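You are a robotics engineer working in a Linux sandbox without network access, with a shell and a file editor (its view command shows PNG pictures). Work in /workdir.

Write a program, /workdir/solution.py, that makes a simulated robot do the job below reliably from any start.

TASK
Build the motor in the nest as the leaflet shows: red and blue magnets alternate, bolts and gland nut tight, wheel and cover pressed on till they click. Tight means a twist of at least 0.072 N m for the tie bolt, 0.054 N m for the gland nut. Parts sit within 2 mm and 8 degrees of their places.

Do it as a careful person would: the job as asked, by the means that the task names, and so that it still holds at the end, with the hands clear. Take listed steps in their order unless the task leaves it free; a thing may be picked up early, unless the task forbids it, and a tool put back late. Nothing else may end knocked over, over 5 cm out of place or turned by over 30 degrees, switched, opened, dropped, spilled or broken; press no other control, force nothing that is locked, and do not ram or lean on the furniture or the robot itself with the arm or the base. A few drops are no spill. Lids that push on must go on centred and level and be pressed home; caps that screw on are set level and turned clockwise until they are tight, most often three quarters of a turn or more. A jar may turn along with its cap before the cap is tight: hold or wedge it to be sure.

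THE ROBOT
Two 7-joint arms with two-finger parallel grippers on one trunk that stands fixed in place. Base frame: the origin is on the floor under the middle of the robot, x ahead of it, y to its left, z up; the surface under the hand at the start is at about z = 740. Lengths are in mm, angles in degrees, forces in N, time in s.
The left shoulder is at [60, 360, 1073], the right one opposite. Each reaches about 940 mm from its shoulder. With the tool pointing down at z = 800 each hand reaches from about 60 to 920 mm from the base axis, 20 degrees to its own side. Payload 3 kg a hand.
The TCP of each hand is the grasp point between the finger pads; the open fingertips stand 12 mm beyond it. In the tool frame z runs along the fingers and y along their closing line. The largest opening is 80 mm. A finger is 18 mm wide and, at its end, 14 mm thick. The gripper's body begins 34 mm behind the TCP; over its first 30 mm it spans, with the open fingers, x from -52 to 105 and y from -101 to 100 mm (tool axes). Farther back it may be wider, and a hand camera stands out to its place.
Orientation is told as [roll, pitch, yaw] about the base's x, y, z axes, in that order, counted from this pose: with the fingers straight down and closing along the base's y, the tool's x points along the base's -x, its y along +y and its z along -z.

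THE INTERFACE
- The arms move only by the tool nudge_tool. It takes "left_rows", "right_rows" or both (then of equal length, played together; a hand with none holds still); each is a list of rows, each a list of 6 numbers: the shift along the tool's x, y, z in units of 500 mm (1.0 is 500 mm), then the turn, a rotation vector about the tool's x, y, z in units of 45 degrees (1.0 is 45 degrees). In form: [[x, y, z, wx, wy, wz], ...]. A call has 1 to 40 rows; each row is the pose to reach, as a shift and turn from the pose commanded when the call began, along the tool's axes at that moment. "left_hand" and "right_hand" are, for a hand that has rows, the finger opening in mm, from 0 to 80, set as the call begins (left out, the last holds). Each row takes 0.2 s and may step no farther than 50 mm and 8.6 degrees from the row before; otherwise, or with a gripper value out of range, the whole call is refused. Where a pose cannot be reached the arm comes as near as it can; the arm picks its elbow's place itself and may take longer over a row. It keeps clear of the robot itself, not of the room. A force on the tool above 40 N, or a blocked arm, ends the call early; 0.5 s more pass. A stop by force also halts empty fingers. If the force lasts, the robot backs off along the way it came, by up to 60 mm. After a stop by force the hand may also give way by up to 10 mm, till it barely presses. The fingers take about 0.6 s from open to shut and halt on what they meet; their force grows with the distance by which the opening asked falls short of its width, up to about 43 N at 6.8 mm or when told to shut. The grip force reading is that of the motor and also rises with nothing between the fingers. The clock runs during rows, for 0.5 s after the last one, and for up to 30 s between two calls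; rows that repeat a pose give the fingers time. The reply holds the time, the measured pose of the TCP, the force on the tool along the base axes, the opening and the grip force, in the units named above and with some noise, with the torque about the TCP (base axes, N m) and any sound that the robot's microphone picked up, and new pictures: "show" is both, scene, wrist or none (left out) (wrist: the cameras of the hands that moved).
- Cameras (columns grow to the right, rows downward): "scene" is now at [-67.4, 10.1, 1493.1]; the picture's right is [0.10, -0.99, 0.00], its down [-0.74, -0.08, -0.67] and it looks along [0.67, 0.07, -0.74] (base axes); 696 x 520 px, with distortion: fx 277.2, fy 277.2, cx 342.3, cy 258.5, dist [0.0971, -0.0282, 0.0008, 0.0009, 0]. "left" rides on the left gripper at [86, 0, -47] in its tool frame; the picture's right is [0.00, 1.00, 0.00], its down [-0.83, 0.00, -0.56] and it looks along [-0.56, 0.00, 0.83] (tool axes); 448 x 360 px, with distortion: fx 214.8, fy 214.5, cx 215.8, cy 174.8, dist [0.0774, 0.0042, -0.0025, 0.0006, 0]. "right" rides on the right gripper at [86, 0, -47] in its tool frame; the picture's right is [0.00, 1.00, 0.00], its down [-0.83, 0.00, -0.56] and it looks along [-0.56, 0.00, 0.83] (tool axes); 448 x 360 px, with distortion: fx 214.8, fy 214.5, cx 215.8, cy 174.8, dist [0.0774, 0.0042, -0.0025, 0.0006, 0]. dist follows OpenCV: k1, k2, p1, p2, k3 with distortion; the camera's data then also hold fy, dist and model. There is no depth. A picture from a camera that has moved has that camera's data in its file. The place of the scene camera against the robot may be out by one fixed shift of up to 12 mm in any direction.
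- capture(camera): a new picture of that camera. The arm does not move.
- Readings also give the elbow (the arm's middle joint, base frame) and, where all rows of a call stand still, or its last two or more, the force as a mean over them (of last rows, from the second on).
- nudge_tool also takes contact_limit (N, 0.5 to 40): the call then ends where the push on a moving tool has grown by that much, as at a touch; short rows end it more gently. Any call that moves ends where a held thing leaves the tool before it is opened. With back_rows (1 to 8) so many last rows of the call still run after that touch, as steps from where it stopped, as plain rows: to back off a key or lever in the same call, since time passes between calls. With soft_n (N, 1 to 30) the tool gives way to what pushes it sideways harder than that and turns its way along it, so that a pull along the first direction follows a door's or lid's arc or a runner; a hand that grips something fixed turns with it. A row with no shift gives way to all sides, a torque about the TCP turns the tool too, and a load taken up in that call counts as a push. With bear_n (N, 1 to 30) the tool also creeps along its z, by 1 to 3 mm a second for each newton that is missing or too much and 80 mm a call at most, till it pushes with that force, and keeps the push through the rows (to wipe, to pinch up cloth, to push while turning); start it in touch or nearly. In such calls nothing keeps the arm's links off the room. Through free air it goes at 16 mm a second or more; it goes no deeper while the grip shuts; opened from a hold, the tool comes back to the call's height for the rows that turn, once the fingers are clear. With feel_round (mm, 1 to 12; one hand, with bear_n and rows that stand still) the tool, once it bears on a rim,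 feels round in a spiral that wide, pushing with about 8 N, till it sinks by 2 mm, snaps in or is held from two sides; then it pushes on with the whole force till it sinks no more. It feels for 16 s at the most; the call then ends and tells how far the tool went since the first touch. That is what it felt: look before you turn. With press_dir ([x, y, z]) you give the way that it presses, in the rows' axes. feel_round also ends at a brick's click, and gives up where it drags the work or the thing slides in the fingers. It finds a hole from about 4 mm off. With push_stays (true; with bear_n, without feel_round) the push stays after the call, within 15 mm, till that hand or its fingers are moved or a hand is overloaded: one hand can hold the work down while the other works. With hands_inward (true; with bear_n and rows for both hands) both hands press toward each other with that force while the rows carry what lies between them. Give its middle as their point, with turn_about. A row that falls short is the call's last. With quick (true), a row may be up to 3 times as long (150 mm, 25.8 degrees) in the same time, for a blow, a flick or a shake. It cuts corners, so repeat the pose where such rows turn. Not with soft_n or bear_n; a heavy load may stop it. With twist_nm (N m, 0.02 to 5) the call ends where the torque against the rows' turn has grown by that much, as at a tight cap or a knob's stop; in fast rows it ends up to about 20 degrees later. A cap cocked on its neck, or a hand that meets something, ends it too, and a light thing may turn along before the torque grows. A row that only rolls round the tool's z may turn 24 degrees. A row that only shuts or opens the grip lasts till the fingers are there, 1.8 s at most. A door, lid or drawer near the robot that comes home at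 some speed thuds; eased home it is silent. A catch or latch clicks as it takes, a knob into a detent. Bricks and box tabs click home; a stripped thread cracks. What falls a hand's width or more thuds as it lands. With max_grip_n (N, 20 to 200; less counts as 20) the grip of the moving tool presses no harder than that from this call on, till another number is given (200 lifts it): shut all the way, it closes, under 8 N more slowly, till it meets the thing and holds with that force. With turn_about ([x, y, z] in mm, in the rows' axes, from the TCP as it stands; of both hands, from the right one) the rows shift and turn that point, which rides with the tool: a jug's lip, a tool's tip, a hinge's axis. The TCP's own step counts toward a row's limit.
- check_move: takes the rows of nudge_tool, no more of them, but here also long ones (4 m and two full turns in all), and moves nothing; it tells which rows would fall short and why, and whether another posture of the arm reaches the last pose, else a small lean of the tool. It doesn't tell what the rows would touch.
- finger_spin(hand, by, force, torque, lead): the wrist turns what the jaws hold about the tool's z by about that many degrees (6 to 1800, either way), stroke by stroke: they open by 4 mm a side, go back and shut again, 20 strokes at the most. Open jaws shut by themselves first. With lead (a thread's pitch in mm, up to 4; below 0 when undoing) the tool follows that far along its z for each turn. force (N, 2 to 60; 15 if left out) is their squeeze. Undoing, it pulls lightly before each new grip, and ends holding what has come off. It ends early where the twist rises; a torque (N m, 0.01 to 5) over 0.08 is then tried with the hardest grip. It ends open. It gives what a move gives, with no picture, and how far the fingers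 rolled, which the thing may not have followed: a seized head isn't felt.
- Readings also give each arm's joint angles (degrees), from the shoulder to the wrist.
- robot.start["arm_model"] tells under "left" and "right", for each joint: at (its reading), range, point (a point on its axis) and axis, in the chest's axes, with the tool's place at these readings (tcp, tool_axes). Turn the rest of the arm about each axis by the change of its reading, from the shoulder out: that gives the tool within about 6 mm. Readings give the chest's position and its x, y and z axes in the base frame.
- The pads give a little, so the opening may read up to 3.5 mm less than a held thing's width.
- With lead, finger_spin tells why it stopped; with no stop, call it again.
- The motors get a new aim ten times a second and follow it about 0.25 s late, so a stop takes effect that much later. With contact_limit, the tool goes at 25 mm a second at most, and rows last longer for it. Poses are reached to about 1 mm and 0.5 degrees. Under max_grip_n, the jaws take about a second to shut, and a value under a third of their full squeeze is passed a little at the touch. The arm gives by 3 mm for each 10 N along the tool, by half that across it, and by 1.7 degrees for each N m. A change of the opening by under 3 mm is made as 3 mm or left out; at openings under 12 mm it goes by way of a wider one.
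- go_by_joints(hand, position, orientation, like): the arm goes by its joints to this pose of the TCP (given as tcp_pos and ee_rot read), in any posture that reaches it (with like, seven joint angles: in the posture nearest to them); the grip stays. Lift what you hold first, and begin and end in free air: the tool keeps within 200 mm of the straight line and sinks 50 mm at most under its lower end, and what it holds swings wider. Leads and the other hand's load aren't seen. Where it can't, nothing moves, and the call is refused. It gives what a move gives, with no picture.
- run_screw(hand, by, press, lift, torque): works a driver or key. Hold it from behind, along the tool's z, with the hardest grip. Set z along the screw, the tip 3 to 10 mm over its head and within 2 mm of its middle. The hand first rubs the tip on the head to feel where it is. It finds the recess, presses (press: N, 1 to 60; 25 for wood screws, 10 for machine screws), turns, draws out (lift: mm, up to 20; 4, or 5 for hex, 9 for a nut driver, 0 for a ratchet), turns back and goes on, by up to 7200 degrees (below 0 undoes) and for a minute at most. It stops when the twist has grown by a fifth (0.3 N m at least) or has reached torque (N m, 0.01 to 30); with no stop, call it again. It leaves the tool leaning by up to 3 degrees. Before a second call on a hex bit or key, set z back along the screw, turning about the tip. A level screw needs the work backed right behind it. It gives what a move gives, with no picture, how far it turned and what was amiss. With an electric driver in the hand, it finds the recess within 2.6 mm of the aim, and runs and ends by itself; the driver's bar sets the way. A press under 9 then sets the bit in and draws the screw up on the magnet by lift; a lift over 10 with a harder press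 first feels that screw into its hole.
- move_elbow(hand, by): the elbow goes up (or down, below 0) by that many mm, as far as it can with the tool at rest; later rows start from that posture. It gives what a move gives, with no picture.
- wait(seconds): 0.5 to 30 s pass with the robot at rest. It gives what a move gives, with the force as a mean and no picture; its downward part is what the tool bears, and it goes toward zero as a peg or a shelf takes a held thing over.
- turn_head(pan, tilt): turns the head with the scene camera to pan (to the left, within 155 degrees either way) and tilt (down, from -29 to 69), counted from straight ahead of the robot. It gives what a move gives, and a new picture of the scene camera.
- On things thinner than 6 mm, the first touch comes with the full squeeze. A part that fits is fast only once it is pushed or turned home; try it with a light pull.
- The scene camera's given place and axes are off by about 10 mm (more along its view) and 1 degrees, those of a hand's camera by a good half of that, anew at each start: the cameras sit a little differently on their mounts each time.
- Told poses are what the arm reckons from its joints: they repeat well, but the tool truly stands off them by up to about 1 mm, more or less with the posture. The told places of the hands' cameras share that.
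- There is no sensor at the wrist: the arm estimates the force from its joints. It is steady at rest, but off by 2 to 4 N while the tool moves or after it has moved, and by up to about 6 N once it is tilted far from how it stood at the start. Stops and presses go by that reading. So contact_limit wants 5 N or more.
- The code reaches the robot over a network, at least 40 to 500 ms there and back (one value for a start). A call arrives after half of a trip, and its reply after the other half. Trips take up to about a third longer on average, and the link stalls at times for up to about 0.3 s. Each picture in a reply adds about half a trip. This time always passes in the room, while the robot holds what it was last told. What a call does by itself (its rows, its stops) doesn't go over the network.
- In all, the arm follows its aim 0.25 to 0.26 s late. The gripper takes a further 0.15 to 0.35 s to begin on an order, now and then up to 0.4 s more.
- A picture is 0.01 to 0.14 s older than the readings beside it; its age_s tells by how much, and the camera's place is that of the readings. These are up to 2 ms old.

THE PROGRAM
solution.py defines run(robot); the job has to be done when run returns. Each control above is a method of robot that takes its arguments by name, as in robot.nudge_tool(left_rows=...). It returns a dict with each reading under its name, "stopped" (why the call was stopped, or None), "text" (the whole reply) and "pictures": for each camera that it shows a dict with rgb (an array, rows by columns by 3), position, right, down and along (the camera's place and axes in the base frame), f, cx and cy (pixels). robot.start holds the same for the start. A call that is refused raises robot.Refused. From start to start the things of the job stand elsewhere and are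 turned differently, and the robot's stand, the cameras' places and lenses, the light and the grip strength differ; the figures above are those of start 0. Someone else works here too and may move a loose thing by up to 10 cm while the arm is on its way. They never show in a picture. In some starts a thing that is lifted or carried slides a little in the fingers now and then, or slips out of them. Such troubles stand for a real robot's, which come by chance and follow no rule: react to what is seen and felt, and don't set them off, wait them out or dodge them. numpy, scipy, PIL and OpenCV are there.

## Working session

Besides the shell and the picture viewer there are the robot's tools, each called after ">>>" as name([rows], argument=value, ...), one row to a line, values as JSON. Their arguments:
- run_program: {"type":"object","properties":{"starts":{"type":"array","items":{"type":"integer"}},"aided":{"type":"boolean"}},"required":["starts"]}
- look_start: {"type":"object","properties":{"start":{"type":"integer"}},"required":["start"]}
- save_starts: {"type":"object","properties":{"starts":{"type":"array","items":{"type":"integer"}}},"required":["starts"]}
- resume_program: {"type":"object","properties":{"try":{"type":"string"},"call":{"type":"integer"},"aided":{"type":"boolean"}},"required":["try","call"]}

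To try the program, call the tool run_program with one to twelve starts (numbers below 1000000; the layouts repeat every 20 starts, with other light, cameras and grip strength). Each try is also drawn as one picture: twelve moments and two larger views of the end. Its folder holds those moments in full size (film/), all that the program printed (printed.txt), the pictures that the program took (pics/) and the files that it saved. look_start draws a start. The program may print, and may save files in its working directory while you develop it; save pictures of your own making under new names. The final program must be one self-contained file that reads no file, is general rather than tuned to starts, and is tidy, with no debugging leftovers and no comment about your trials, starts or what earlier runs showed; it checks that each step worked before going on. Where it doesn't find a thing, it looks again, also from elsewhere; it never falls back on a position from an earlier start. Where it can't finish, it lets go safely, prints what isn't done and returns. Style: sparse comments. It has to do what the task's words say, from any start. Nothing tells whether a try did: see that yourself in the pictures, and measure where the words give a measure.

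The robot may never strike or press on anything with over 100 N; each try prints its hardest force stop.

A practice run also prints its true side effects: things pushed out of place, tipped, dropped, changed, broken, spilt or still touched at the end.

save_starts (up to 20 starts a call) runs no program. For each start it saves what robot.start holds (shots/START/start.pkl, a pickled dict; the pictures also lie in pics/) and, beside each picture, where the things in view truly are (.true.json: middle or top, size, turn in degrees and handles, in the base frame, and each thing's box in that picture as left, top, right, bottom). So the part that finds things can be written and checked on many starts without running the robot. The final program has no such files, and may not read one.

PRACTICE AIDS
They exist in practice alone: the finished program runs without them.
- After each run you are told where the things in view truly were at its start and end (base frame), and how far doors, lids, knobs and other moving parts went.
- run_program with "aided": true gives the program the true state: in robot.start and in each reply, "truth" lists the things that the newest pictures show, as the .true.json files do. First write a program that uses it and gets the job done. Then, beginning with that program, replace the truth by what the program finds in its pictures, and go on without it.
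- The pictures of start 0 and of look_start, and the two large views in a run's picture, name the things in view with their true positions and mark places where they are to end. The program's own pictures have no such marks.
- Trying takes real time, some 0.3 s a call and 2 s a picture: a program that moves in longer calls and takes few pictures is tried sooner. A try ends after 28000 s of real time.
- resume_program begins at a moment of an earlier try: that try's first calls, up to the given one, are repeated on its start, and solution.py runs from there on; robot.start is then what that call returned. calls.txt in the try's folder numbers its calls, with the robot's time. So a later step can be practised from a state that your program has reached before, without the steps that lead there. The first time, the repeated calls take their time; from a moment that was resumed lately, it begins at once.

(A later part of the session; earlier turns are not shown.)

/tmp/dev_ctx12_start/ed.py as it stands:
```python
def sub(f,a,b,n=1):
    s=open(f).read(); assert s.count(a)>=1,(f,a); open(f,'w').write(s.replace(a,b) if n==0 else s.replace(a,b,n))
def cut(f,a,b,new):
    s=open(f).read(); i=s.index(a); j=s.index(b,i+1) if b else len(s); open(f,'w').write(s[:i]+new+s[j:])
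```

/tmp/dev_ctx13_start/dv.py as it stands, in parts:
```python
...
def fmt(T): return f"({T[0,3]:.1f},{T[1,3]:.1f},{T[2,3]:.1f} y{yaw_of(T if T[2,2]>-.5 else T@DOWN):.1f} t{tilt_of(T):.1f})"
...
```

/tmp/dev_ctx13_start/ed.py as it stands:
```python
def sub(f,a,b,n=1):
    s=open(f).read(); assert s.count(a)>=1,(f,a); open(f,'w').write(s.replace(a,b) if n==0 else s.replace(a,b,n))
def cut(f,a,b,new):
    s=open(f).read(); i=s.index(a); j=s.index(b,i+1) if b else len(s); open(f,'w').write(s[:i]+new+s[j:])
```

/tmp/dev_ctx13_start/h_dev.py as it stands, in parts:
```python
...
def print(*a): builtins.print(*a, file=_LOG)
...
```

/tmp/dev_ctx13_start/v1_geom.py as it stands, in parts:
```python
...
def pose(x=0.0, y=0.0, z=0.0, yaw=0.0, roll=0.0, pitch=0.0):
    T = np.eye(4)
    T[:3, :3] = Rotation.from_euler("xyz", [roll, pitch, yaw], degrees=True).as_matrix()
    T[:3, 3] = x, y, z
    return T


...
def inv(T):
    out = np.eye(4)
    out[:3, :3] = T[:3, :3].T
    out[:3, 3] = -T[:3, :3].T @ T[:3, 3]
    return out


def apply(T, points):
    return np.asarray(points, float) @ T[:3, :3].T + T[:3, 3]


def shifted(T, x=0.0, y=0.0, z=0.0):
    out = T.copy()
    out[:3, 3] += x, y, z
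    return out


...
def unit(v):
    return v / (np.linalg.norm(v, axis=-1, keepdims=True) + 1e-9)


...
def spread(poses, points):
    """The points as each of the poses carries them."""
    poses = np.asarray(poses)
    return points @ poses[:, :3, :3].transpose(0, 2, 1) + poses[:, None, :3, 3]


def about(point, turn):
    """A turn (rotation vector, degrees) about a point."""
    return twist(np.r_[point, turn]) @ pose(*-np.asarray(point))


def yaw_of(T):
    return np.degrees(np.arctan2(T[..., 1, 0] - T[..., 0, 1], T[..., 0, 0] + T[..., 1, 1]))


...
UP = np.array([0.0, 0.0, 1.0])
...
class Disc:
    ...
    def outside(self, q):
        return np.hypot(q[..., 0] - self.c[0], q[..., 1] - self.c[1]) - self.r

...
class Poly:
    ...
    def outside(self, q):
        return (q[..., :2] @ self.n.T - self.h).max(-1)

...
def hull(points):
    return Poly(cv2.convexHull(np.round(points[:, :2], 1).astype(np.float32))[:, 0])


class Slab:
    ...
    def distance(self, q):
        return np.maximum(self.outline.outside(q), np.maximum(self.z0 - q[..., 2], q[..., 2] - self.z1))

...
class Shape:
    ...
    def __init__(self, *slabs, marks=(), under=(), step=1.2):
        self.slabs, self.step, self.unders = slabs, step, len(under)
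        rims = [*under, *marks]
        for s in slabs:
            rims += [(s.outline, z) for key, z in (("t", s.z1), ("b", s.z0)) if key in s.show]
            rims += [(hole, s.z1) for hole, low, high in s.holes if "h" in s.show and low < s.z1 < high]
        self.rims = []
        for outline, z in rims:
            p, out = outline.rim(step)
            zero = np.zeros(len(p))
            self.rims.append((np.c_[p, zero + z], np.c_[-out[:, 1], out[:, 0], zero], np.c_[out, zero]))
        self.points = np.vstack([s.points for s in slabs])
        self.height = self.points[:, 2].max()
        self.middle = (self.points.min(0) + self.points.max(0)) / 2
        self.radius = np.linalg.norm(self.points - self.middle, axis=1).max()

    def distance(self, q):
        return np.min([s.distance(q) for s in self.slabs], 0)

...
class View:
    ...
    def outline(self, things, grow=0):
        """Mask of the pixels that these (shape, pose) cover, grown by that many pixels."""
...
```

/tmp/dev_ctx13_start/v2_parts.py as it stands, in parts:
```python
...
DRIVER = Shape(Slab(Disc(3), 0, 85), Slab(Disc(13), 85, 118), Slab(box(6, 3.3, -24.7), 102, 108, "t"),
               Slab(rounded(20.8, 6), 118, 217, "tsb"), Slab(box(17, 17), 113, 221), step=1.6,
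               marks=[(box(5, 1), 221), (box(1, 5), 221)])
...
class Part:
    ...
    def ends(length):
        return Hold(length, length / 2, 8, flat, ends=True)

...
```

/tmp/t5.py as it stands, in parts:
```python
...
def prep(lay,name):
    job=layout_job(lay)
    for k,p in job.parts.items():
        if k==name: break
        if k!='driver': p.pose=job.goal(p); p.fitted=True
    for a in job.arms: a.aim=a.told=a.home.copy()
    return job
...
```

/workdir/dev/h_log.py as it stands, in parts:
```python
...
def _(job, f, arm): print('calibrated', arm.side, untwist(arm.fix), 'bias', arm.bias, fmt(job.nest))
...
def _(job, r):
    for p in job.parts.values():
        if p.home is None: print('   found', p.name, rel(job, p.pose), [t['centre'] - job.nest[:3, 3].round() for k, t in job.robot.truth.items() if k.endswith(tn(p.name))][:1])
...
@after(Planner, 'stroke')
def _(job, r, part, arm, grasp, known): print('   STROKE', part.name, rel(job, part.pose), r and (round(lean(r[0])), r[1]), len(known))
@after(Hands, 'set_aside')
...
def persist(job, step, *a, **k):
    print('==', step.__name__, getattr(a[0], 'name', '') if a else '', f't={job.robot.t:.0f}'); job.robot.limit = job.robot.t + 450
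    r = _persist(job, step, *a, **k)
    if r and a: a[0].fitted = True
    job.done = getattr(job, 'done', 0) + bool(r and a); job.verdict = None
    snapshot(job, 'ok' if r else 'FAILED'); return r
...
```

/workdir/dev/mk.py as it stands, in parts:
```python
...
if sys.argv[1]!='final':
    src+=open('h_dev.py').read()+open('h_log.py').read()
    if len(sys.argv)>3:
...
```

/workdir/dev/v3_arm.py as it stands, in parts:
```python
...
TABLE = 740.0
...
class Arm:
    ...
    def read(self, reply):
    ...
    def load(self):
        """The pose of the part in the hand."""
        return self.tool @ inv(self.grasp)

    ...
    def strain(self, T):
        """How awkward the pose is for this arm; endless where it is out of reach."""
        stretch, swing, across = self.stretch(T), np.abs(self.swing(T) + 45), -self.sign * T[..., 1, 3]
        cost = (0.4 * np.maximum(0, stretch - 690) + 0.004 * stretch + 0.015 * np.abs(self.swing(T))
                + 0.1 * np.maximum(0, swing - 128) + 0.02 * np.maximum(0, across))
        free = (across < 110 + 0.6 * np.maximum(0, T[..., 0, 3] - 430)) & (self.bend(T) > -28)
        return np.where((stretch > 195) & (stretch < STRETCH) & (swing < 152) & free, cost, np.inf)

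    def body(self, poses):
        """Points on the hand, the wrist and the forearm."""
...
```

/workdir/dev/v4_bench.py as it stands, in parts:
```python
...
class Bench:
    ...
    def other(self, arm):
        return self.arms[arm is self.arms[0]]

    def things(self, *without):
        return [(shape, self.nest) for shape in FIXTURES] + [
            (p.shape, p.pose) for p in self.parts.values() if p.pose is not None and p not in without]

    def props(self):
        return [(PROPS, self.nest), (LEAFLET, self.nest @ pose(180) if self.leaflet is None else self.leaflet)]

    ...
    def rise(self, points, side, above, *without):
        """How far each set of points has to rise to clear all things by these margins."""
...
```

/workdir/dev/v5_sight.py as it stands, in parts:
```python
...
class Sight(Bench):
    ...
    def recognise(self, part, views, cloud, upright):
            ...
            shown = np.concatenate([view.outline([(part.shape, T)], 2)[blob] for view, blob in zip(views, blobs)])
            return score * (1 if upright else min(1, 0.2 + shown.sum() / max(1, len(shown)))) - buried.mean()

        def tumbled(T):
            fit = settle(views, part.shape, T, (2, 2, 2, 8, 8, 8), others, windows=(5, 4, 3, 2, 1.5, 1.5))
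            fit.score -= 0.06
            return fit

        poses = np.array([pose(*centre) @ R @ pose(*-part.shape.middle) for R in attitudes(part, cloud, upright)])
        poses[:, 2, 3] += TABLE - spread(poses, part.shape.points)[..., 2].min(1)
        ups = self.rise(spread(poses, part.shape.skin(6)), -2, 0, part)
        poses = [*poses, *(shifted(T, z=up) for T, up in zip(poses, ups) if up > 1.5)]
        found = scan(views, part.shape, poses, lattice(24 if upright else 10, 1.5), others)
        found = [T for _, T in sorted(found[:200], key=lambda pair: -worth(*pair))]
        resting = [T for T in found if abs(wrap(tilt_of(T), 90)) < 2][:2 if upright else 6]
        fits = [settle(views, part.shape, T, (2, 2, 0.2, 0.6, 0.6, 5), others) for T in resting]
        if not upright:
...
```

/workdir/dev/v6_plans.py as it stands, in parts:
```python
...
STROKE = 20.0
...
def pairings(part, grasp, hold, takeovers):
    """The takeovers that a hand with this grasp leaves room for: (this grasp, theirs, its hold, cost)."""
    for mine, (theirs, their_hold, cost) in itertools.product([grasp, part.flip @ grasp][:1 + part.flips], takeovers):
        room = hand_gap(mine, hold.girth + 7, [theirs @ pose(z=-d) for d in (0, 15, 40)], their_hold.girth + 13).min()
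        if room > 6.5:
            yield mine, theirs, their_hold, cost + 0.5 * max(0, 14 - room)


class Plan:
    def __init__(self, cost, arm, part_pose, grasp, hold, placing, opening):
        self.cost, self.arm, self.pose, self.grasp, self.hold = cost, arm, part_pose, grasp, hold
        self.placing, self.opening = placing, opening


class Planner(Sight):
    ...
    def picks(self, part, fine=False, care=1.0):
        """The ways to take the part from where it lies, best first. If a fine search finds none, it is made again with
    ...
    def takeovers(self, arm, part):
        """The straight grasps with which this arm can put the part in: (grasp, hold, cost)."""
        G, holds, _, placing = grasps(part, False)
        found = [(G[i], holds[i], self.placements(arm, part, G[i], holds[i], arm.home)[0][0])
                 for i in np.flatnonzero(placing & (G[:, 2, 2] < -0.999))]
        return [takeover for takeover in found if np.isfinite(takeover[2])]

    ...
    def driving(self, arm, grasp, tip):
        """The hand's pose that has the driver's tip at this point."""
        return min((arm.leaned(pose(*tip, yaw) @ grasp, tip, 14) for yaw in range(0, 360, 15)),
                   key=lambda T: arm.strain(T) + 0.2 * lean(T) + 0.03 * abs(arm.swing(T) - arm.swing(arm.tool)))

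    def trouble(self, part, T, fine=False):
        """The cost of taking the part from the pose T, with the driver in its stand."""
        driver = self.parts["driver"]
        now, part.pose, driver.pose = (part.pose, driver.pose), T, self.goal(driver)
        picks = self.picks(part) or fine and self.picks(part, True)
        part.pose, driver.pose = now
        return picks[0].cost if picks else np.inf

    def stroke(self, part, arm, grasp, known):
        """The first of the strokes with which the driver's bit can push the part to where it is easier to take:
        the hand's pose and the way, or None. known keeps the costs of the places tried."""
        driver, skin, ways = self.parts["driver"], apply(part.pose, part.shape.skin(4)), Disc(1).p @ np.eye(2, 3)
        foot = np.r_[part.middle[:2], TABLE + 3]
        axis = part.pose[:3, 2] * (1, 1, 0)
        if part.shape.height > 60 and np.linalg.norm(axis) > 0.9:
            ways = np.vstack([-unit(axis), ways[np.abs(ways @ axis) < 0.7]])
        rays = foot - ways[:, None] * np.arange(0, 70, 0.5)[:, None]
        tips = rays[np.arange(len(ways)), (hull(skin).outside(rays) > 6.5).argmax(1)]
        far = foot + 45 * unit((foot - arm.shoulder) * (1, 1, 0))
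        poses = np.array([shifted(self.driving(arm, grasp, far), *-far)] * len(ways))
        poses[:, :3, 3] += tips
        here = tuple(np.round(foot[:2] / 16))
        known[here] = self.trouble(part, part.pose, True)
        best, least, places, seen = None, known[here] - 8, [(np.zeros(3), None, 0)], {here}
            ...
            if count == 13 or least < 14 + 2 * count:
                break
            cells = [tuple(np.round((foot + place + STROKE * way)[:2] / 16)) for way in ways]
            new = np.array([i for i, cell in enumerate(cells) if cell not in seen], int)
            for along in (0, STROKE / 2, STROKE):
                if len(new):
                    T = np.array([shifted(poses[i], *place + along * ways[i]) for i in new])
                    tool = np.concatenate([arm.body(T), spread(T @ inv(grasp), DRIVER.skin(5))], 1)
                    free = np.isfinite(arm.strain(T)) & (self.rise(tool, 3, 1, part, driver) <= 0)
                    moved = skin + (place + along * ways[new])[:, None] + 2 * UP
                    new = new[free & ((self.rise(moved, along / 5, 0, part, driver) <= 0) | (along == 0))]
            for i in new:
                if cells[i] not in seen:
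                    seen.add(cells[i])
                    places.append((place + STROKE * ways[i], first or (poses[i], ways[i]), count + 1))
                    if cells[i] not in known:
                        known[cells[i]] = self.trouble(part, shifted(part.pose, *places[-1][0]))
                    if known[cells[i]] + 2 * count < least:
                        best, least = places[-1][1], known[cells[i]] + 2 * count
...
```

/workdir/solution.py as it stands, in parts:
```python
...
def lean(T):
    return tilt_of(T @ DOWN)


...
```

```bash
cd /workdir/dev; export OMP_NUM_THREADS=1; (python3 rc.py 'driver|cover|shield' > /tmp/rc_before.txt 2>&1 &) ; sleep 3; cat > /tmp/e3.py <<'E'
exec(open('/workdir/dev/ed.py').read())
sub('v1_geom.py','''        self.radius = np.linalg''','''        self.core = np.average([s.points.mean(0) for s in slabs], 0, [(s.outline.r + 2) ** 2 * (s.z1 - s.z0 + 1) for s in slabs])
        self.radius = np.linalg''')
sub('v5_sight.py','pose(*-part.shape.middle) for R in attitudes','pose(*-part.shape.core) for R in attitudes')
E
python3 /tmp/e3.py; time python3 rc.py 'driver|cover|shield' > /tmp/rc_after.txt 2>&1; sleep 5; paste -d'\n' /tmp/rc_before.txt /tmp/rc_after.txt | cut -c1-120
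```

```text
033_start310 244 shield was 0.47 t1 | now 0.73 n1517 t10 true t10 off 1.4 7.3s 
033_start310 244 shield was 0.47 t1 | now 0.73 n1517 t10 true t10 off 1.4 7.6s 
033_start310 252 shield was 0.48 t1 | now 0.74 n1517 t10 true t10 off 1.3 7.3s 
033_start310 252 shield was 0.48 t1 | now 0.74 n1517 t10 true t10 off 1.3 7.4s 
033_start310 260 shield was 0.73 t10 | now 0.73 n1517 t10 true t10 off 1.3 7.2s 
033_start310 260 shield was 0.73 t10 | now 0.73 n1517 t10 true t10 off 1.3 7.3s 
033_start310 419 cover was 0.68 t0 | now 0.61 n624 t0 true t0 off 0.9 1.7s 
033_start310 419 cover was 0.68 t0 | now 0.61 n624 t0 true t0 off 0.9 1.7s 
033_start319 222 shield was 0.72 t0 | now 0.72 n1518 t0 true t0 off 0.2 5.2s 
033_start319 222 shield was 0.72 t0 | now 0.72 n1518 t0 true t0 off 0.2 5.4s 
036_start328 241 shield was 0.83 t0 | now 0.83 n1518 t0 true t0 off 0.3 6.4s 
036_start328 241 shield was 0.83 t0 | now 0.83 n1518 t0 true t0 off 0.3 6.4s 
036_start328 382 cover was 0.68 t0 | now 0.61 n623 t0 true t0 off 0.5 1.6s 
036_start328 382 cover was 0.68 t0 | now 0.61 n623 t0 true t0 off 0.5 1.6s 
036_start329 1086 cover was 0.47 t146 | now 0.52 n773 t144 true t144 off 0.6 2.4s 
036_start329 1086 cover was 0.47 t146 | now 0.52 n773 t144 true t144 off 0.6 2.4s 
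036_start329 1106 cover was 0.46 t146 | now 0.50 n777 t144 true t144 off 0.6 2.4s 
036_start329 1106 cover was 0.46 t146 | now 0.50 n777 t144 true t144 off 0.6 2.4s 
036_start334 385 shield was 0.69 t0 | now 0.69 n1518 t0 true t0 off 0.4 6.2s 
036_start334 385 shield was 0.69 t0 | now 0.69 n1518 t0 true t0 off 0.4 6.5s 
036_start336 449 shield was 0.76 t0 | now 0.76 n1518 t0 true t0 off 0.3 5.5s 
036_start336 449 shield was 0.76 t0 | now 0.76 n1518 t0 true t0 off 0.3 5.2s 
036_start339 101 driver was 0.24 t179 | now 0.24 n528 t179 true t9 off 30.9 10.5s BAD
036_start339 101 driver was 0.24 t179 | now 0.23 n601 t0 true t9 off 40.9 10.0s BAD
037_start343 404 driver was 0.32 t79 | now 0.32 n467 t79 true t78 off 9.8 9.1s BAD
037_start343 404 driver was 0.32 t79 | now 0.55 n517 t78 true t78 off 45.1 9.3s BAD
037_start343 412 driver was 0.32 t78 | now 0.32 n480 t78 true t78 off 10.6 8.9s BAD
037_start343 412 driver was 0.32 t78 | now 0.56 n570 t79 true t78 off 44.1 8.9s BAD
037_start343 420 driver was 0.37 t78 | now 0.31 n359 t79 true t78 off 4.9 8.2s BAD
037_start343 420 driver was 0.37 t78 | now 0.38 n438 t90 true t78 off 36.3 8.7s BAD
037_start343 428 driver was 0.37 t88 | now 0.30 n347 t78 true t78 off 4.5 8.3s BAD
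037_start343 428 driver was 0.37 t88 | now 0.38 n427 t90 true t78 off 35.8 8.8s BAD
037_start343 436 driver was 0.35 t80 | now 0.32 n374 t79 true t78 off 4.1 8.6s BAD
037_start343 436 driver was 0.35 t80 | now 0.55 n489 t102 true t78 off 69.4 9.2s BAD
037_start343 454 driver was 0.27 t89 | now 0.27 n463 t89 true t90 off 5.1 5.2s BAD
037_start343 454 driver was 0.27 t89 | now 0.59 n549 t89 true t90 off 43.3 5.3s BAD
037_start343 479 driver was 0.28 t89 | now 0.28 n496 t89 true t90 off 6.3 5.1s BAD
037_start343 479 driver was 0.28 t89 | now 0.60 n551 t89 true t90 off 43.3 5.3s BAD
037_start343 487 driver was 0.54 t90 | now 0.30 n396 t91 true t90 off 8.0 4.8s BAD
037_start343 487 driver was 0.54 t90 | now 0.59 n479 t90 true t90 off 44.4 4.6s BAD
037_start343 580 driver was 0.28 t91 | now 0.28 n540 t91 true t90 off 7.4 5.0s BAD
037_start343 580 driver was 0.28 t91 | now 0.58 n534 t90 true t90 off 44.0 5.0s BAD
037_start343 588 driver was 0.28 t90 | now 0.25 n548 t90 true t90 off 6.8 4.7s BAD
037_start343 588 driver was 0.28 t90 | now 0.55 n549 t89 true t90 off 43.4 5.0s BAD
037_start343 674 driver was 0.28 t91 | now 0.28 n544 t91 true t90 off 7.4 4.8s BAD
037_start343 674 driver was 0.28 t91 | now 0.61 n532 t91 true t90 off 44.1 5.1s BAD
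037_start343 682 driver was 0.28 t90 | now 0.25 n549 t89 true t90 off 7.1 4.9s BAD
037_start343 682 driver was 0.28 t90 | now 0.57 n619 t90 true t90 off 71.3 5.0s BAD
037_start343 692 driver was 0.26 t91 | now 0.26 n539 t91 true t90 off 7.4 5.1s BAD
037_start343 692 driver was 0.26 t91 | now 0.60 n533 t90 true t90 off 44.1 5.1s BAD
037_start343 700 driver was 0.27 t90 | now 0.25 n549 t89 true t90 off 7.0 5.0s BAD
037_start343 700 driver was 0.27 t90 | now 0.57 n552 t89 true t90 off 43.6 5.0s BAD
037_start343 713 cover was 0.28 t91 | now 0.14 n727 t91 true t90 off 13.2 1.4s BAD
037_start343 713 cover was 0.28 t91 | now 0.14 n726 t91 true t90 off 13.7 1.4s BAD
037_start343 722 cover was 0.27 t90 | now 0.13 n734 t85 true t90 off 14.4 1.4s BAD
037_start343 722 cover was 0.27 t90 | now 0.13 n734 t85 true t90 off 15.2 1.5s BAD
037_start343 730 cover was 0.28 t90 | now 0.14 n731 t92 true t90 off 13.1 1.4s BAD
037_start343 730 cover was 0.28 t90 | now 0.14 n731 t92 true t90 off 12.7 1.4s BAD
037_start343 738 cover was 0.62 t90 | now 0.10 n621 t90 true t90 off 6.1 1.4s BAD
037_start343 738 cover was 0.62 t90 | now 0.11 n643 t90 true t90 off 11.7 1.4s BAD
037_start343 756 cover was 0.23 t90 | now 0.07 n628 t90 true t90 off 12.8 1.5s BAD
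037_start343 756 cover was 0.23 t90 | now 0.07 n629 t90 true t90 off 13.0 1.6s BAD
037_start343 764 cover was 0.29 t89 | now 0.16 n643 t90 true t90 off 8.2 1.5s BAD
037_start343 764 cover was 0.29 t89 | now 0.16 n642 t90 true t90 off 9.9 1.5s BAD
037_start343 772 cover was 0.24 t90 | now 0.12 n601 t78 true t90 off 2.2 1.5s BAD
037_start343 772 cover was 0.24 t90 | now 0.06 n631 t90 true t90 off 14.8 1.5s BAD
037_start343 780 cover was 0.25 t91 | now 0.17 n467 t121 true t90 off 11.1 1.4s BAD
037_start343 780 cover was 0.25 t91 | now 0.17 n460 t121 true t90 off 11.8 1.5s BAD
037_start343 790 driver was 0.23 t90 | now 0.23 n539 t90 true t90 off 5.7 5.9s BAD
037_start343 790 driver was 0.23 t90 | now 0.58 n551 t90 true t90 off 42.9 6.0s BAD
037_start343 798 driver was 0.28 t89 | now 0.29 n537 t89 true t90 off 6.3 5.8s BAD
037_start343 798 driver was 0.28 t89 | now 0.63 n547 t89 true t90 off 42.5 6.1s BAD
real	3m12.400s
user	3m10.953s
sys	0m0.326s
```

```bash
cd /workdir/dev; cat /tmp/a3.py; cat /tmp/t5.py | head -30
```

```text
__name__='x'; exec(open('/tmp/t5.py').read())
import sys
rng=np.random.default_rng(int(sys.argv[1])); name=sys.argv[2]; N=int(sys.argv[3]); res={}
r={'bolt 2':2.2,'rotor':16.4,'driver':21}[name]
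while sum(res.values())<N:
    lay=int(rng.integers(20)); job=prep(lay,name); p=job.parts[name]
    if name=='bolt 2': c=(rng.uniform(-40,120),rng.uniform(-230,80))
    elif name=='rotor': c=(rng.uniform(-200,260),rng.uniform(-400,400))
    else: c=(rng.uniform(-100,220),rng.uniform(-400,-60))
    T=job.nest@pose(*c,0,rng.uniform(0,360))@pose(pitch=88.2 if name=='bolt 2' else 90)@pose(yaw=rng.uniform(0,360)*(name=='rotor'))@pose(*-p.shape.middle)
    T=shifted(T,z=TABLE-apply(T,p.shape.points)[:,2].min())
    skin=apply(T,p.shape.skin(3))
    if min(s.distance(apply(inv(P),skin)).min() for s,P in job.things(p)+job.props())<0: continue
    p.pose=T; t=time.time(); picks=job.picks(p,True); how='none'
    if picks:
        plan=next((q for q in picks[:300] if any(job.takeovers(p,q.grasp,q.hold))),None)
        how='pick+hand' if plan else 'pick+aside'
    elif name!='driver':
        d=job.parts['driver']; q=job.picks(d)[0]
        if job.stroke(p,q.arm,q.grasp,{}): how='rake'
    res[how]=res.get(how,0)+1
    if how=='none': print(lay,job.nest[:2,3],fmt(inv(job.nest)@job.leaflet),np.round(c),fmt(inv(job.nest)@T),flush=True)
print(name,res)
exec(open('/workdir/dev/dv.py').read())
import sys
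def prep(lay,name):
    job=layout_job(lay)
    for k,p in job.parts.items():
        if k==name: break
        if k!='driver': p.pose=job.goal(p); p.fitted=True
    for a in job.arms: a.aim=a.told=a.home.copy()
    return job
def try_hand(job,part,plan):
    arm=plan.arm; other=job.other(arm); keep=part.pose; part.pose=None
    M=job.meetings(arm,part,plan.grasp,plan.hold); why=[]
    for grasp,q in M[:60]:
        A,B=q.pose@grasp,q.pose@q.grasp
        po=[a.posture(T) is not None for a,T in ((arm,A),(other,B),(other,B@pose(z=-110)))]
        if not all(po): why.append('P'+''.join(str(int(x)) for x in po)); continue
        try: g=hand_gap(A,plan.hold.width,job.route(other,B@pose(z=-110),80),80).min()
        except Trouble: why.append('T'); continue
        if g>25: part.pose=keep; return f'ok#{len(why)} z{q.pose[2,3]-740:.0f} l{lean(A):.0f}/{lean(B):.0f}'
        why.append('G')
    part.pose=keep
    return f'NO {len(M)} {sorted(set(why))} take={len(list(job.takeovers(part,plan.grasp,plan.hold)))}'
if __name__=='__main__':
 for lay in map(int,sys.argv[1:]):
  for name in ('flange','balance ring','stator','shield','hall board','cover','gland nut'):
    job=prep(lay,name); p=job.parts[name]; out=[]
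    for y in (220,-220):
        p.pose=job.nest@pose(-150,y,0)@p.flip
        picks=job.picks(p,True)
        if not picks: out.append('nopick'); continue
```

```bash
cd /workdir/dev; export OMP_NUM_THREADS=1; cat > /tmp/a4.py <<'E'
__name__='x'; exec(open('/tmp/t5.py').read())
import sys
rng=np.random.default_rng(int(sys.argv[1])); name=sys.argv[2]; N=int(sys.argv[3]); res={}; out=[]
while sum(res.values())<N:
    lay=int(rng.integers(20)); job=prep(lay,name); p=job.parts[name]
    if name=='bolt 2': c=(rng.uniform(-40,170),rng.uniform(-230,80))
    elif name=='rotor': c=(rng.uniform(-200,260),rng.uniform(-400,400))
    else: c=(rng.uniform(-100,220),rng.uniform(-400,-60))
    T=job.nest@pose(*c,0,rng.uniform(0,360))@pose(pitch=88.2 if name=='bolt 2' else 90)@pose(yaw=rng.uniform(0,360)*(name=='rotor'))@pose(*-p.shape.middle)
    T=shifted(T,z=TABLE-apply(T,p.shape.points)[:,2].min())
    skin=apply(T,p.shape.skin(3))
    if min(s.distance(apply(inv(P),skin)).min() for s,P in job.things(p)+job.props())<0: continue
    p.pose=T; t=time.time(); picks=job.picks(p,True); how='none'
    if picks and picks[0].cost<70:
        tk={a:job.takeovers(job.other(a),p) for a in job.arms}
        plan=next((q for q in [q for q in picks if tk[q.arm]][:300] if any(pairings(p,q.grasp,q.hold,tk[q.arm]))),None)
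        how='pick+hand' if plan else 'pick+aside'
    elif name!='driver':
        d=job.parts['driver']; q=job.picks(d)[0]
        if job.stroke(p,q.arm,q.grasp,{}): how='rake'
        elif picks: how='poor'
    res[how]=res.get(how,0)+1; out.append((lay,T,how))
    if how in('none','poor'): print(how,lay,job.nest[:2,3],fmt(inv(job.nest)@job.leaflet),np.round(c),fmt(inv(job.nest)@T),picks and picks[0].cost,flush=True)
print(name,res); pickle.dump(out,open(f'/tmp/cases_{sys.argv[1]}.pkl','wb'))
E
(timeout 550 python3 /tmp/a4.py 1 'bolt 2' 60 > /tmp/o1.txt &); timeout 550 python3 /tmp/a4.py 2 'bolt 2' 60; sleep 10; cat /tmp/o1.txt
```

```text
none 19 [620.   0.] (240.0,-64.0,0.0 y-6.0 t0.0) [ 37. -68.] (1.6,-69.2,2.3 y2.4 t88.2) []
none 11 [670. 150.] (212.0,12.0,0.0 y4.0 t0.0) [100.  50.] (76.8,76.2,2.3 y-47.9 t88.2) []
poor 13 [620. 100.] (184.0,-116.0,0.0 y12.0 t0.0) [ 151. -146.] (158.5,-111.8,2.3 y-102.7 t88.2) 123.22943345843086
none 0 [620. 150.] (204.0,68.0,0.0 y-10.0 t0.0) [ 161. -177.] (140.8,-206.2,2.3 y55.3 t88.2) []
none 6 [570.  50.] (200.0,56.0,0.0 y-18.0 t0.0) [ 86. -95.] (81.7,-129.9,2.3 y83.3 t88.2) []
none 19 [620.   0.] (240.0,-64.0,0.0 y-6.0 t0.0) [ 117. -222.] (82.9,-232.9,2.3 y17.5 t88.2) []
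none 2 [720. -50.] (228.0,4.0,0.0 y-8.0 t0.0) [89. 30.] (106.8,60.0,2.3 y-121.0 t88.2) []
none 5 [670.   0.] (208.0,20.0,0.0 y-8.0 t0.0) [ 167. -192.] (195.9,-212.0,2.3 y144.9 t88.2) []
none 2 [720. -50.] (228.0,4.0,0.0 y-8.0 t0.0) [169.  75.] (159.8,40.9,2.3 y75.7 t88.2) []
bolt 2 {'rake': 22, 'pick+aside': 17, 'pick+hand': 12, 'none': 8, 'poor': 1}
none 9 [620. 100.] (208.0,44.0,0.0 y6.0 t0.0) [ 160. -185.] (126.1,-174.1,2.3 y-18.5 t88.2) []
none 1 [670. 100.] (168.0,128.0,0.0 y0.0 t0.0) [118. -63.] (135.2,-94.1,2.3 y118.7 t88.2) []
none 18 [570. 100.] (220.0,16.0,0.0 y-4.0 t0.0) [-6. 71.] (28.8,74.2,2.3 y-174.2 t88.2) []
poor 0 [620. 150.] (204.0,68.0,0.0 y-10.0 t0.0) [139. -46.] (141.3,-81.4,2.3 y93.6 t88.2) 99.8122876014492
none 5 [670.   0.] (208.0,20.0,0.0 y-8.0 t0.0) [ 135. -143.] (127.8,-177.1,2.3 y77.5 t88.2) []
none 12 [620. 100.] (224.0,-80.0,0.0 y0.0 t0.0) [-34. -91.] (-10.0,-116.9,2.3 y133.9 t88.2) []
none 2 [720. -50.] (228.0,4.0,0.0 y-8.0 t0.0) [87. 37.] (91.0,72.1,2.3 y-96.4 t88.2) []
none 0 [620. 150.] (204.0,68.0,0.0 y-10.0 t0.0) [ 160. -182.] (195.1,-179.9,2.3 y-176.3 t88.2) []
poor 16 [570. -50.] (200.0,0.0,0.0 y0.0 t0.0) [162. -30.] (168.3,-64.4,2.3 y100.4 t88.2) 95.51895401731463
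none 16 [570. -50.] (200.0,0.0,0.0 y0.0 t0.0) [  80. -189.] (87.9,-154.7,2.3 y-102.2 t88.2) []
none 4 [720. -50.] (148.0,20.0,0.0 y4.0 t0.0) [ 152. -181.] (150.7,-146.0,2.3 y-87.4 t88.2) []
none 1 [670. 100.] (168.0,128.0,0.0 y0.0 t0.0) [ 143. -188.] (134.3,-153.9,2.3 y-75.0 t88.2) []
bolt 2 {'none': 10, 'pick+hand': 14, 'poor': 2, 'pick+aside': 17, 'rake': 17}
```

```bash
cd /workdir/dev; export OMP_NUM_THREADS=1; cat > /tmp/a5.py <<'E'
__name__='x'; exec(open('/tmp/t5.py').read())
import inspect as I, textwrap
src=open('/workdir/dev/v6_plans.py').read(); src=textwrap.dedent(src[src.index('    def stroke('):])
def variant(*pairs):
    s=src
    for a,b in pairs: assert a in s,a; s=s.replace(a,b)
    g=dict(globals()); exec(s,g); return g['stroke']
V={'m0':variant(('along / 5','-0.7')),
   'm0+tool':variant(('along / 5','-0.7'),('self.rise(tool, 3, 1','self.rise(tool, 1, 1'),('> 6.5)','> 4.5)')),
   'm0+both':variant(('along / 5','-0.7'),('self.rise(tool, 3, 1','self.rise(tool, 1, 1'),('> 6.5)','> 4.5)'),('[-unit(axis),','[-unit(axis), unit(axis),'))}
for lay,T,how in pickle.load(open(f'/tmp/cases_{sys.argv[1]}.pkl','rb')):
    if how not in('none','poor'): continue
    job=prep(lay,'bolt 2'); p=job.parts['bolt 2']; p.pose=T; q=job.picks(job.parts['driver'])[0]; known={}; t=time.time()
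    print(lay,job.nest[:2,3],(p.middle-job.nest[:3,3])[:2].round(),fmt(inv(job.nest)@T),[(k,(lambda r: r and r[1][:2].round(1).tolist())(f(job,p,q.arm,q.grasp,known))) for k,f in V.items()],len(known),round(time.time()-t),flush=True)
E
(timeout 550 python3 /tmp/a5.py 1 > /tmp/o1.txt &); timeout 550 python3 /tmp/a5.py 2; sleep 20; cat /tmp/o1.txt
```

```text
19 [620.   0.] [ 37. -68.] (1.6,-69.2,2.3 y2.4 t88.2) [('m0', None), ('m0+tool', [-1.0, -0.0]), ('m0+both', [-1.0, -0.0])] 133 27
11 [670. 150.] [100.  50.] (76.8,76.2,2.3 y-47.9 t88.2) [('m0', None), ('m0+tool', None), ('m0+both', None)] 2 8
13 [620. 100.] [ 151. -146.] (158.5,-111.8,2.3 y-102.7 t88.2) [('m0', None), ('m0+tool', None), ('m0+both', None)] 126 27
0 [620. 150.] [ 161. -177.] (140.8,-206.2,2.3 y55.3 t88.2) [('m0', None), ('m0+tool', None), ('m0+both', None)] 130 21
6 [570.  50.] [ 86. -95.] (81.7,-129.9,2.3 y83.3 t88.2) [('m0', None), ('m0+tool', None), ('m0+both', [0.1, 1.0])] 132 23
19 [620.   0.] [ 117. -222.] (82.9,-232.9,2.3 y17.5 t88.2) [('m0', None), ('m0+tool', [-1.0, -0.3]), ('m0+both', [-1.0, -0.3])] 178 24
2 [720. -50.] [89. 30.] (106.8,60.0,2.3 y-121.0 t88.2) [('m0', None), ('m0+tool', None), ('m0+both', [0.3, -1.0])] 157 30
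5 [670.   0.] [ 167. -192.] (195.9,-212.0,2.3 y144.9 t88.2) [('m0', None), ('m0+tool', None), ('m0+both', None)] 103 21
2 [720. -50.] [169.  75.] (159.8,40.9,2.3 y75.7 t88.2) [('m0', None), ('m0+tool', None), ('m0+both', None)] 187 29
9 [620. 100.] [ 160. -185.] (126.1,-174.1,2.3 y-18.5 t88.2) [('m0', [-0.3, -1.0]), ('m0+tool', [-0.3, -1.0]), ('m0+both', [-0.3, -1.0])] 149 24
1 [670. 100.] [118. -63.] (135.2,-94.1,2.3 y118.7 t88.2) [('m0', None), ('m0+tool', None), ('m0+both', None)] 102 19
18 [570. 100.] [-6. 71.] (28.8,74.2,2.3 y-174.2 t88.2) [('m0', None), ('m0+tool', None), ('m0+both', [-1.0, -0.1])] 4 10
0 [620. 150.] [139. -46.] (141.3,-81.4,2.3 y93.6 t88.2) [('m0', [0.8, 0.6]), ('m0+tool', [0.8, 0.6]), ('m0+both', [-0.1, 1.0])] 139 22
5 [670.   0.] [ 135. -143.] (127.8,-177.1,2.3 y77.5 t88.2) [('m0', None), ('m0+tool', None), ('m0+both', [1.0, 0.0])] 154 25
12 [620. 100.] [-34. -91.] (-10.0,-116.9,2.3 y133.9 t88.2) [('m0', [1.0, 0.0]), ('m0+tool', [1.0, 0.0]), ('m0+both', [1.0, 0.0])] 43 13
2 [720. -50.] [87. 37.] (91.0,72.1,2.3 y-96.4 t88.2) [('m0', None), ('m0+tool', None), ('m0+both', [-0.1, -1.0])] 160 24
0 [620. 150.] [ 160. -182.] (195.1,-179.9,2.3 y-176.3 t88.2) [('m0', None), ('m0+tool', None), ('m0+both', None)] 149 24
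16 [570. -50.] [162. -30.] (168.3,-64.4,2.3 y100.4 t88.2) [('m0', None), ('m0+tool', None), ('m0+both', [-0.2, 1.0])] 153 25
16 [570. -50.] [  80. -189.] (87.9,-154.7,2.3 y-102.2 t88.2) [('m0', None), ('m0+tool', [-0.6, 0.8]), ('m0+both', [-0.6, 0.8])] 161 26
```

```bash
cd /workdir/dev; export OMP_NUM_THREADS=1; cat > /tmp/e4.py <<'E'
exec(open('/workdir/dev/ed.py').read())
cut('v6_plans.py','    def stroke(self',None,'''    def stroke(self, part, arm, grasp, known, tight=False):
        """The first of the strokes with which the driver's bit can push the part to where it is easier to take:
        the hand's pose and the way, or None. known keeps the costs of the places tried."""
        driver, skin, middle = self.parts["driver"], apply(part.pose, part.shape.skin(4)) + 2 * UP, part.middle
        tips, ways, moves = pushes(part, tight)
        far = tips.mean(0) + 45 * unit((middle - arm.shoulder) * (1, 1, 0))
        hand = shifted(self.driving(arm, grasp, far), *-far)

        def cell(S):
            return tuple(np.round(np.r_[apply(S, middle)[:2] / 16, 3 * (S @ part.pose)[:2, 2]]))

        here = cell(np.eye(4))
        known[here] = self.trouble(part, part.pose, True)
        best, least, places, seen = None, known[here] - 8, [(np.eye(4), None, 0)], {here}
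        for S, first, count in places:
            if count == 13 or least < 14 + 2 * count or len(seen) > 500:
                break
            new = np.array([i for i, move in enumerate(moves) if cell(S @ move) not in seen], int)
            if len(new):
                new = new[self.rise(spread(S @ moves[new], skin), -0.7 if tight else 4, 0, part, driver) <= 0]
            for along in (0, STROKE / 2, STROKE):
                if len(new):
                    T = np.array([shifted(hand, *tip) for tip in apply(S, tips[new] + along * ways[new])])
                    tool = np.concatenate([arm.body(T), spread(T @ inv(grasp), DRIVER.skin(5))], 1)
                    new = new[np.isfinite(arm.strain(T)) & (self.rise(tool, 1 if tight else 3, 1, part, driver) <= 0)]
            for i in new:
                there = cell(S @ moves[i])
                if there not in seen:
                    seen.add(there)
                    places.append((S @ moves[i], first or (shifted(hand, *tips[i]), ways[i]), count + 1))
                    if there not in known:
                        known[there] = self.trouble(part, S @ moves[i] @ part.pose)
                    if known[there] + 2 * count < least:
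                        best, least = places[-1][1], known[there] + 2 * count
        return best if best or tight or known[here] < 70 else self.stroke(part, arm, grasp, known, True)
''')
sub('v6_plans.py','''class Plan:
''','''def pushes(part, tight):
    """Where the driver's bit can be set beside the part, the ways to push from there, and the part's moves.
    In a tight spot the bit is set closer, and a long part may be turned by its ends."""
    foot, axis, outline = np.r_[part.middle[:2], TABLE + 3], part.pose[:3, 2] * (1, 1, 0), hull(apply(part.pose, part.shape.points))
    ways, long = Disc(1).p @ np.eye(2, 3), part.shape.height > 60 and np.linalg.norm(axis) > 0.9
    if long:
        ways = np.vstack([-unit(axis), ways[np.abs(ways @ axis) < 0.7]])
    found = [(foot, way, pose(*STROKE * way)) for way in ways]
    for end, turn in itertools.product((-0.36, 0.36) if long and tight else (), (-UP, UP)):
        lever = end * part.shape.height * axis
        found.append((foot + lever, unit(np.cross(turn, lever)), about(foot - lever, turn * np.degrees(STROKE / 2 / np.linalg.norm(lever)))))
    spots, ways, moves = map(np.array, zip(*found))
    rays = spots[:, None] - ways[:, None] * np.arange(0, 70, 0.5)[:, None]
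    return rays[np.arange(len(ways)), (outline.outside(rays) > (4.8 if tight else 6.5)).argmax(1)], ways, moves


class Plan:
''')
E
python3 /tmp/e4.py; cat > /tmp/a5.py <<'E'
__name__='x'; exec(open('/tmp/t5.py').read())
for lay,T,how in pickle.load(open(f'/tmp/cases_{sys.argv[1]}.pkl','rb')):
    if how not in sys.argv[2].split(','): continue
    job=prep(lay,'bolt 2'); p=job.parts['bolt 2']; p.pose=T; q=job.picks(job.parts['driver'])[0]; known={}; t=time.time(); seq=[]
    print(lay,job.nest[:2,3],(p.middle-job.nest[:3,3])[:2].round(),fmt(inv(job.nest)@T),end=' ')
    for k in range(24):
        r=job.stroke(p,q.arm,q.grasp,known)
        if r is None: break
        tip=apply(r[0]@inv(q.grasp),(0,0,0)); best=None
        for tight in (False,True):
            tips,ways,moves=pushes(p,tight); d=np.linalg.norm(tips-tip,axis=1)+50*np.linalg.norm(ways-r[1],axis=1)
            if best is None or d.min()<best[0]: best=d.min(),moves[d.argmin()]
        p.pose=best[1]@p.pose; seq.append('t' if abs(yaw_of(best[1]))>1 else 's')
    print(''.join(seq),'->',(p.middle-job.nest[:3,3])[:2].round(),round(job.trouble(p,p.pose,True),0),len(known),round(time.time()-t),flush=True)
E
(timeout 570 python3 /tmp/a5.py 1 none,poor > /tmp/o1.txt &); timeout 570 python3 /tmp/a5.py 2 none,poor; cat /tmp/o1.txt
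```

```text
19 [620.   0.] [ 37. -68.] (1.6,-69.2,2.3 y2.4 t88.2) sssss -> [-63. -72.] 33.0 316 69
11 [670. 150.] [100.  50.] (76.8,76.2,2.3 y-47.9 t88.2) t -> [106.  58.] 34.0 317 38
13 [620. 100.] [ 151. -146.] (158.5,-111.8,2.3 y-102.7 t88.2) ssssssssssssssssssssssss -> [ 142. -146.] 121.0 699 174
0 [620. 150.] [ 161. -177.] (140.8,-206.2,2.3 y55.3 t88.2)  -> [ 161. -177.] inf 566 50
6 [570.  50.] [ 86. -95.] (81.7,-129.9,2.3 y83.3 t88.2)  -> [ 86. -95.] inf 1 8
19 [620.   0.] [ 117. -222.] (82.9,-232.9,2.3 y17.5 t88.2) sssss -> [  21. -252.] 33.0 626 63
9 [620. 100.] [ 160. -185.] (126.1,-174.1,2.3 y-18.5 t88.2) sssssssss -> [150. -34.] 40.0 142 40
1 [670. 100.] [118. -63.] (135.2,-94.1,2.3 y118.7 t88.2) stssssss -> [116.  19.] 69.0 951 151
18 [570. 100.] [-6. 71.] (28.8,74.2,2.3 y-174.2 t88.2)  -> [-6. 71.] inf 1 10
0 [620. 150.] [139. -46.] (141.3,-81.4,2.3 y93.6 t88.2) sssssssss -> [91. 60.] 30.0 569 74
5 [670.   0.] [ 135. -143.] (127.8,-177.1,2.3 y77.5 t88.2) ststsssssss -> [118. -30.] 42.0 1031 143
12 [620. 100.] [-34. -91.] (-10.0,-116.9,2.3 y133.9 t88.2) tsssss -> [   8. -159.] 25.0 482 52
```

```bash
cd /workdir/dev; export OMP_NUM_THREADS=1; cat > /tmp/e5.py <<'E'
exec(open('/workdir/dev/ed.py').read())
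sub('v6_plans.py','ways = np.vstack([-unit(axis), ways[np.abs(ways @ axis) < 0.7]])','ways = np.vstack([*(-unit(axis), unit(axis))[:1 + tight], ways[np.abs(ways @ axis) < 0.7]])')
sub('h_log.py','def _(job, r, part, arm, grasp, known):','def _(job, r, part, arm, grasp, known, tight=False):')
sub('h_log.py',"r and (round(lean(r[0])), r[1]), len(known))","r and (round(lean(r[0])), r[1]), len(known), tight)")
sub('h_log.py','job.robot.t + 450','job.robot.t + 650')
s=open('x7.py').read()
import re
s=re.sub(r'ODDS=.*','ODDS=dict(flange=0,bearing=.1,rotor=.45,magnet=.12,ring=.1,stator=0,washer=.5,shield=0,bolt=.3,driver=.35,board=.55,wheel=.25,cover=.1,nut=.25)',s)
s=re.sub(r'TURNS=.*','TURNS=dict(shield=.15,board=.25)',s)
open('x7.py','w').write(s)
E
python3 /tmp/e5.py; cat > /tmp/b3.py <<'E'
__name__='x'; exec(open('/tmp/t5.py').read())
# magnets and washer lying in tight spots
rng=np.random.default_rng(3)
for name in ('magnet 2','washer','magnet 2','wheel'):
  for k in range(2):
    lay=int(rng.integers(20)); job=prep(lay,name); p=job.parts[name]
    p.pose=job.nest@(pose(72,-75,2,rng.uniform(0,360))@pose(roll=90)@pose(*-p.shape.middle) if 'magnet' in name else pose(75,-40+k*100,0))
    q=job.picks(job.parts['driver'])[0]; t=time.time(); known={}
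    r=job.stroke(p,q.arm,q.grasp,known); print(name,lay,job.trouble(p,p.pose,True),r and (r[1],(r[0]@inv(q.grasp))[:3,3]-job.nest[:3,3]),len(known),round(time.time()-t))
E
python3 /tmp/b3.py; cat x1.py x7.py > x.py; python3 mk.py x.py; python3 -m pyflakes ../solution.py | head
```

```text
magnet 2 16 57.132305461020444 (array([-0.81, -0.59,  0.  ]), array([ 87.78, -63.54,   3.  ])) 197 20
magnet 2 1 inf (array([-0.31, -0.95,  0.  ]), array([ 76.17, -62.16,   3.  ])) 141 17
washer 17 47.16972763153561 (array([0.31, 0.95, 0.  ]), array([ 69.13, -58.07,   3.  ])) 49 22
washer 11 44.31608371467783 None 1 13
magnet 2 0 62.11017564153196 (array([-0.81, -0.59,  0.  ]), array([ 89.39, -62.36,   3.  ])) 126 13
magnet 2 1 48.32168202846157 (array([-0.59, -0.81,  0.  ]), array([ 84.93, -57.2 ,   3.  ])) 108 11
wheel 5 36.153234748824374 (array([ 0.31, -0.95,  0.  ]), array([ 69.13, -21.93,   3.  ])) 3 18
wheel 3 13.475454688715807 None 1 8
python3.13: No module named pyflakes
```

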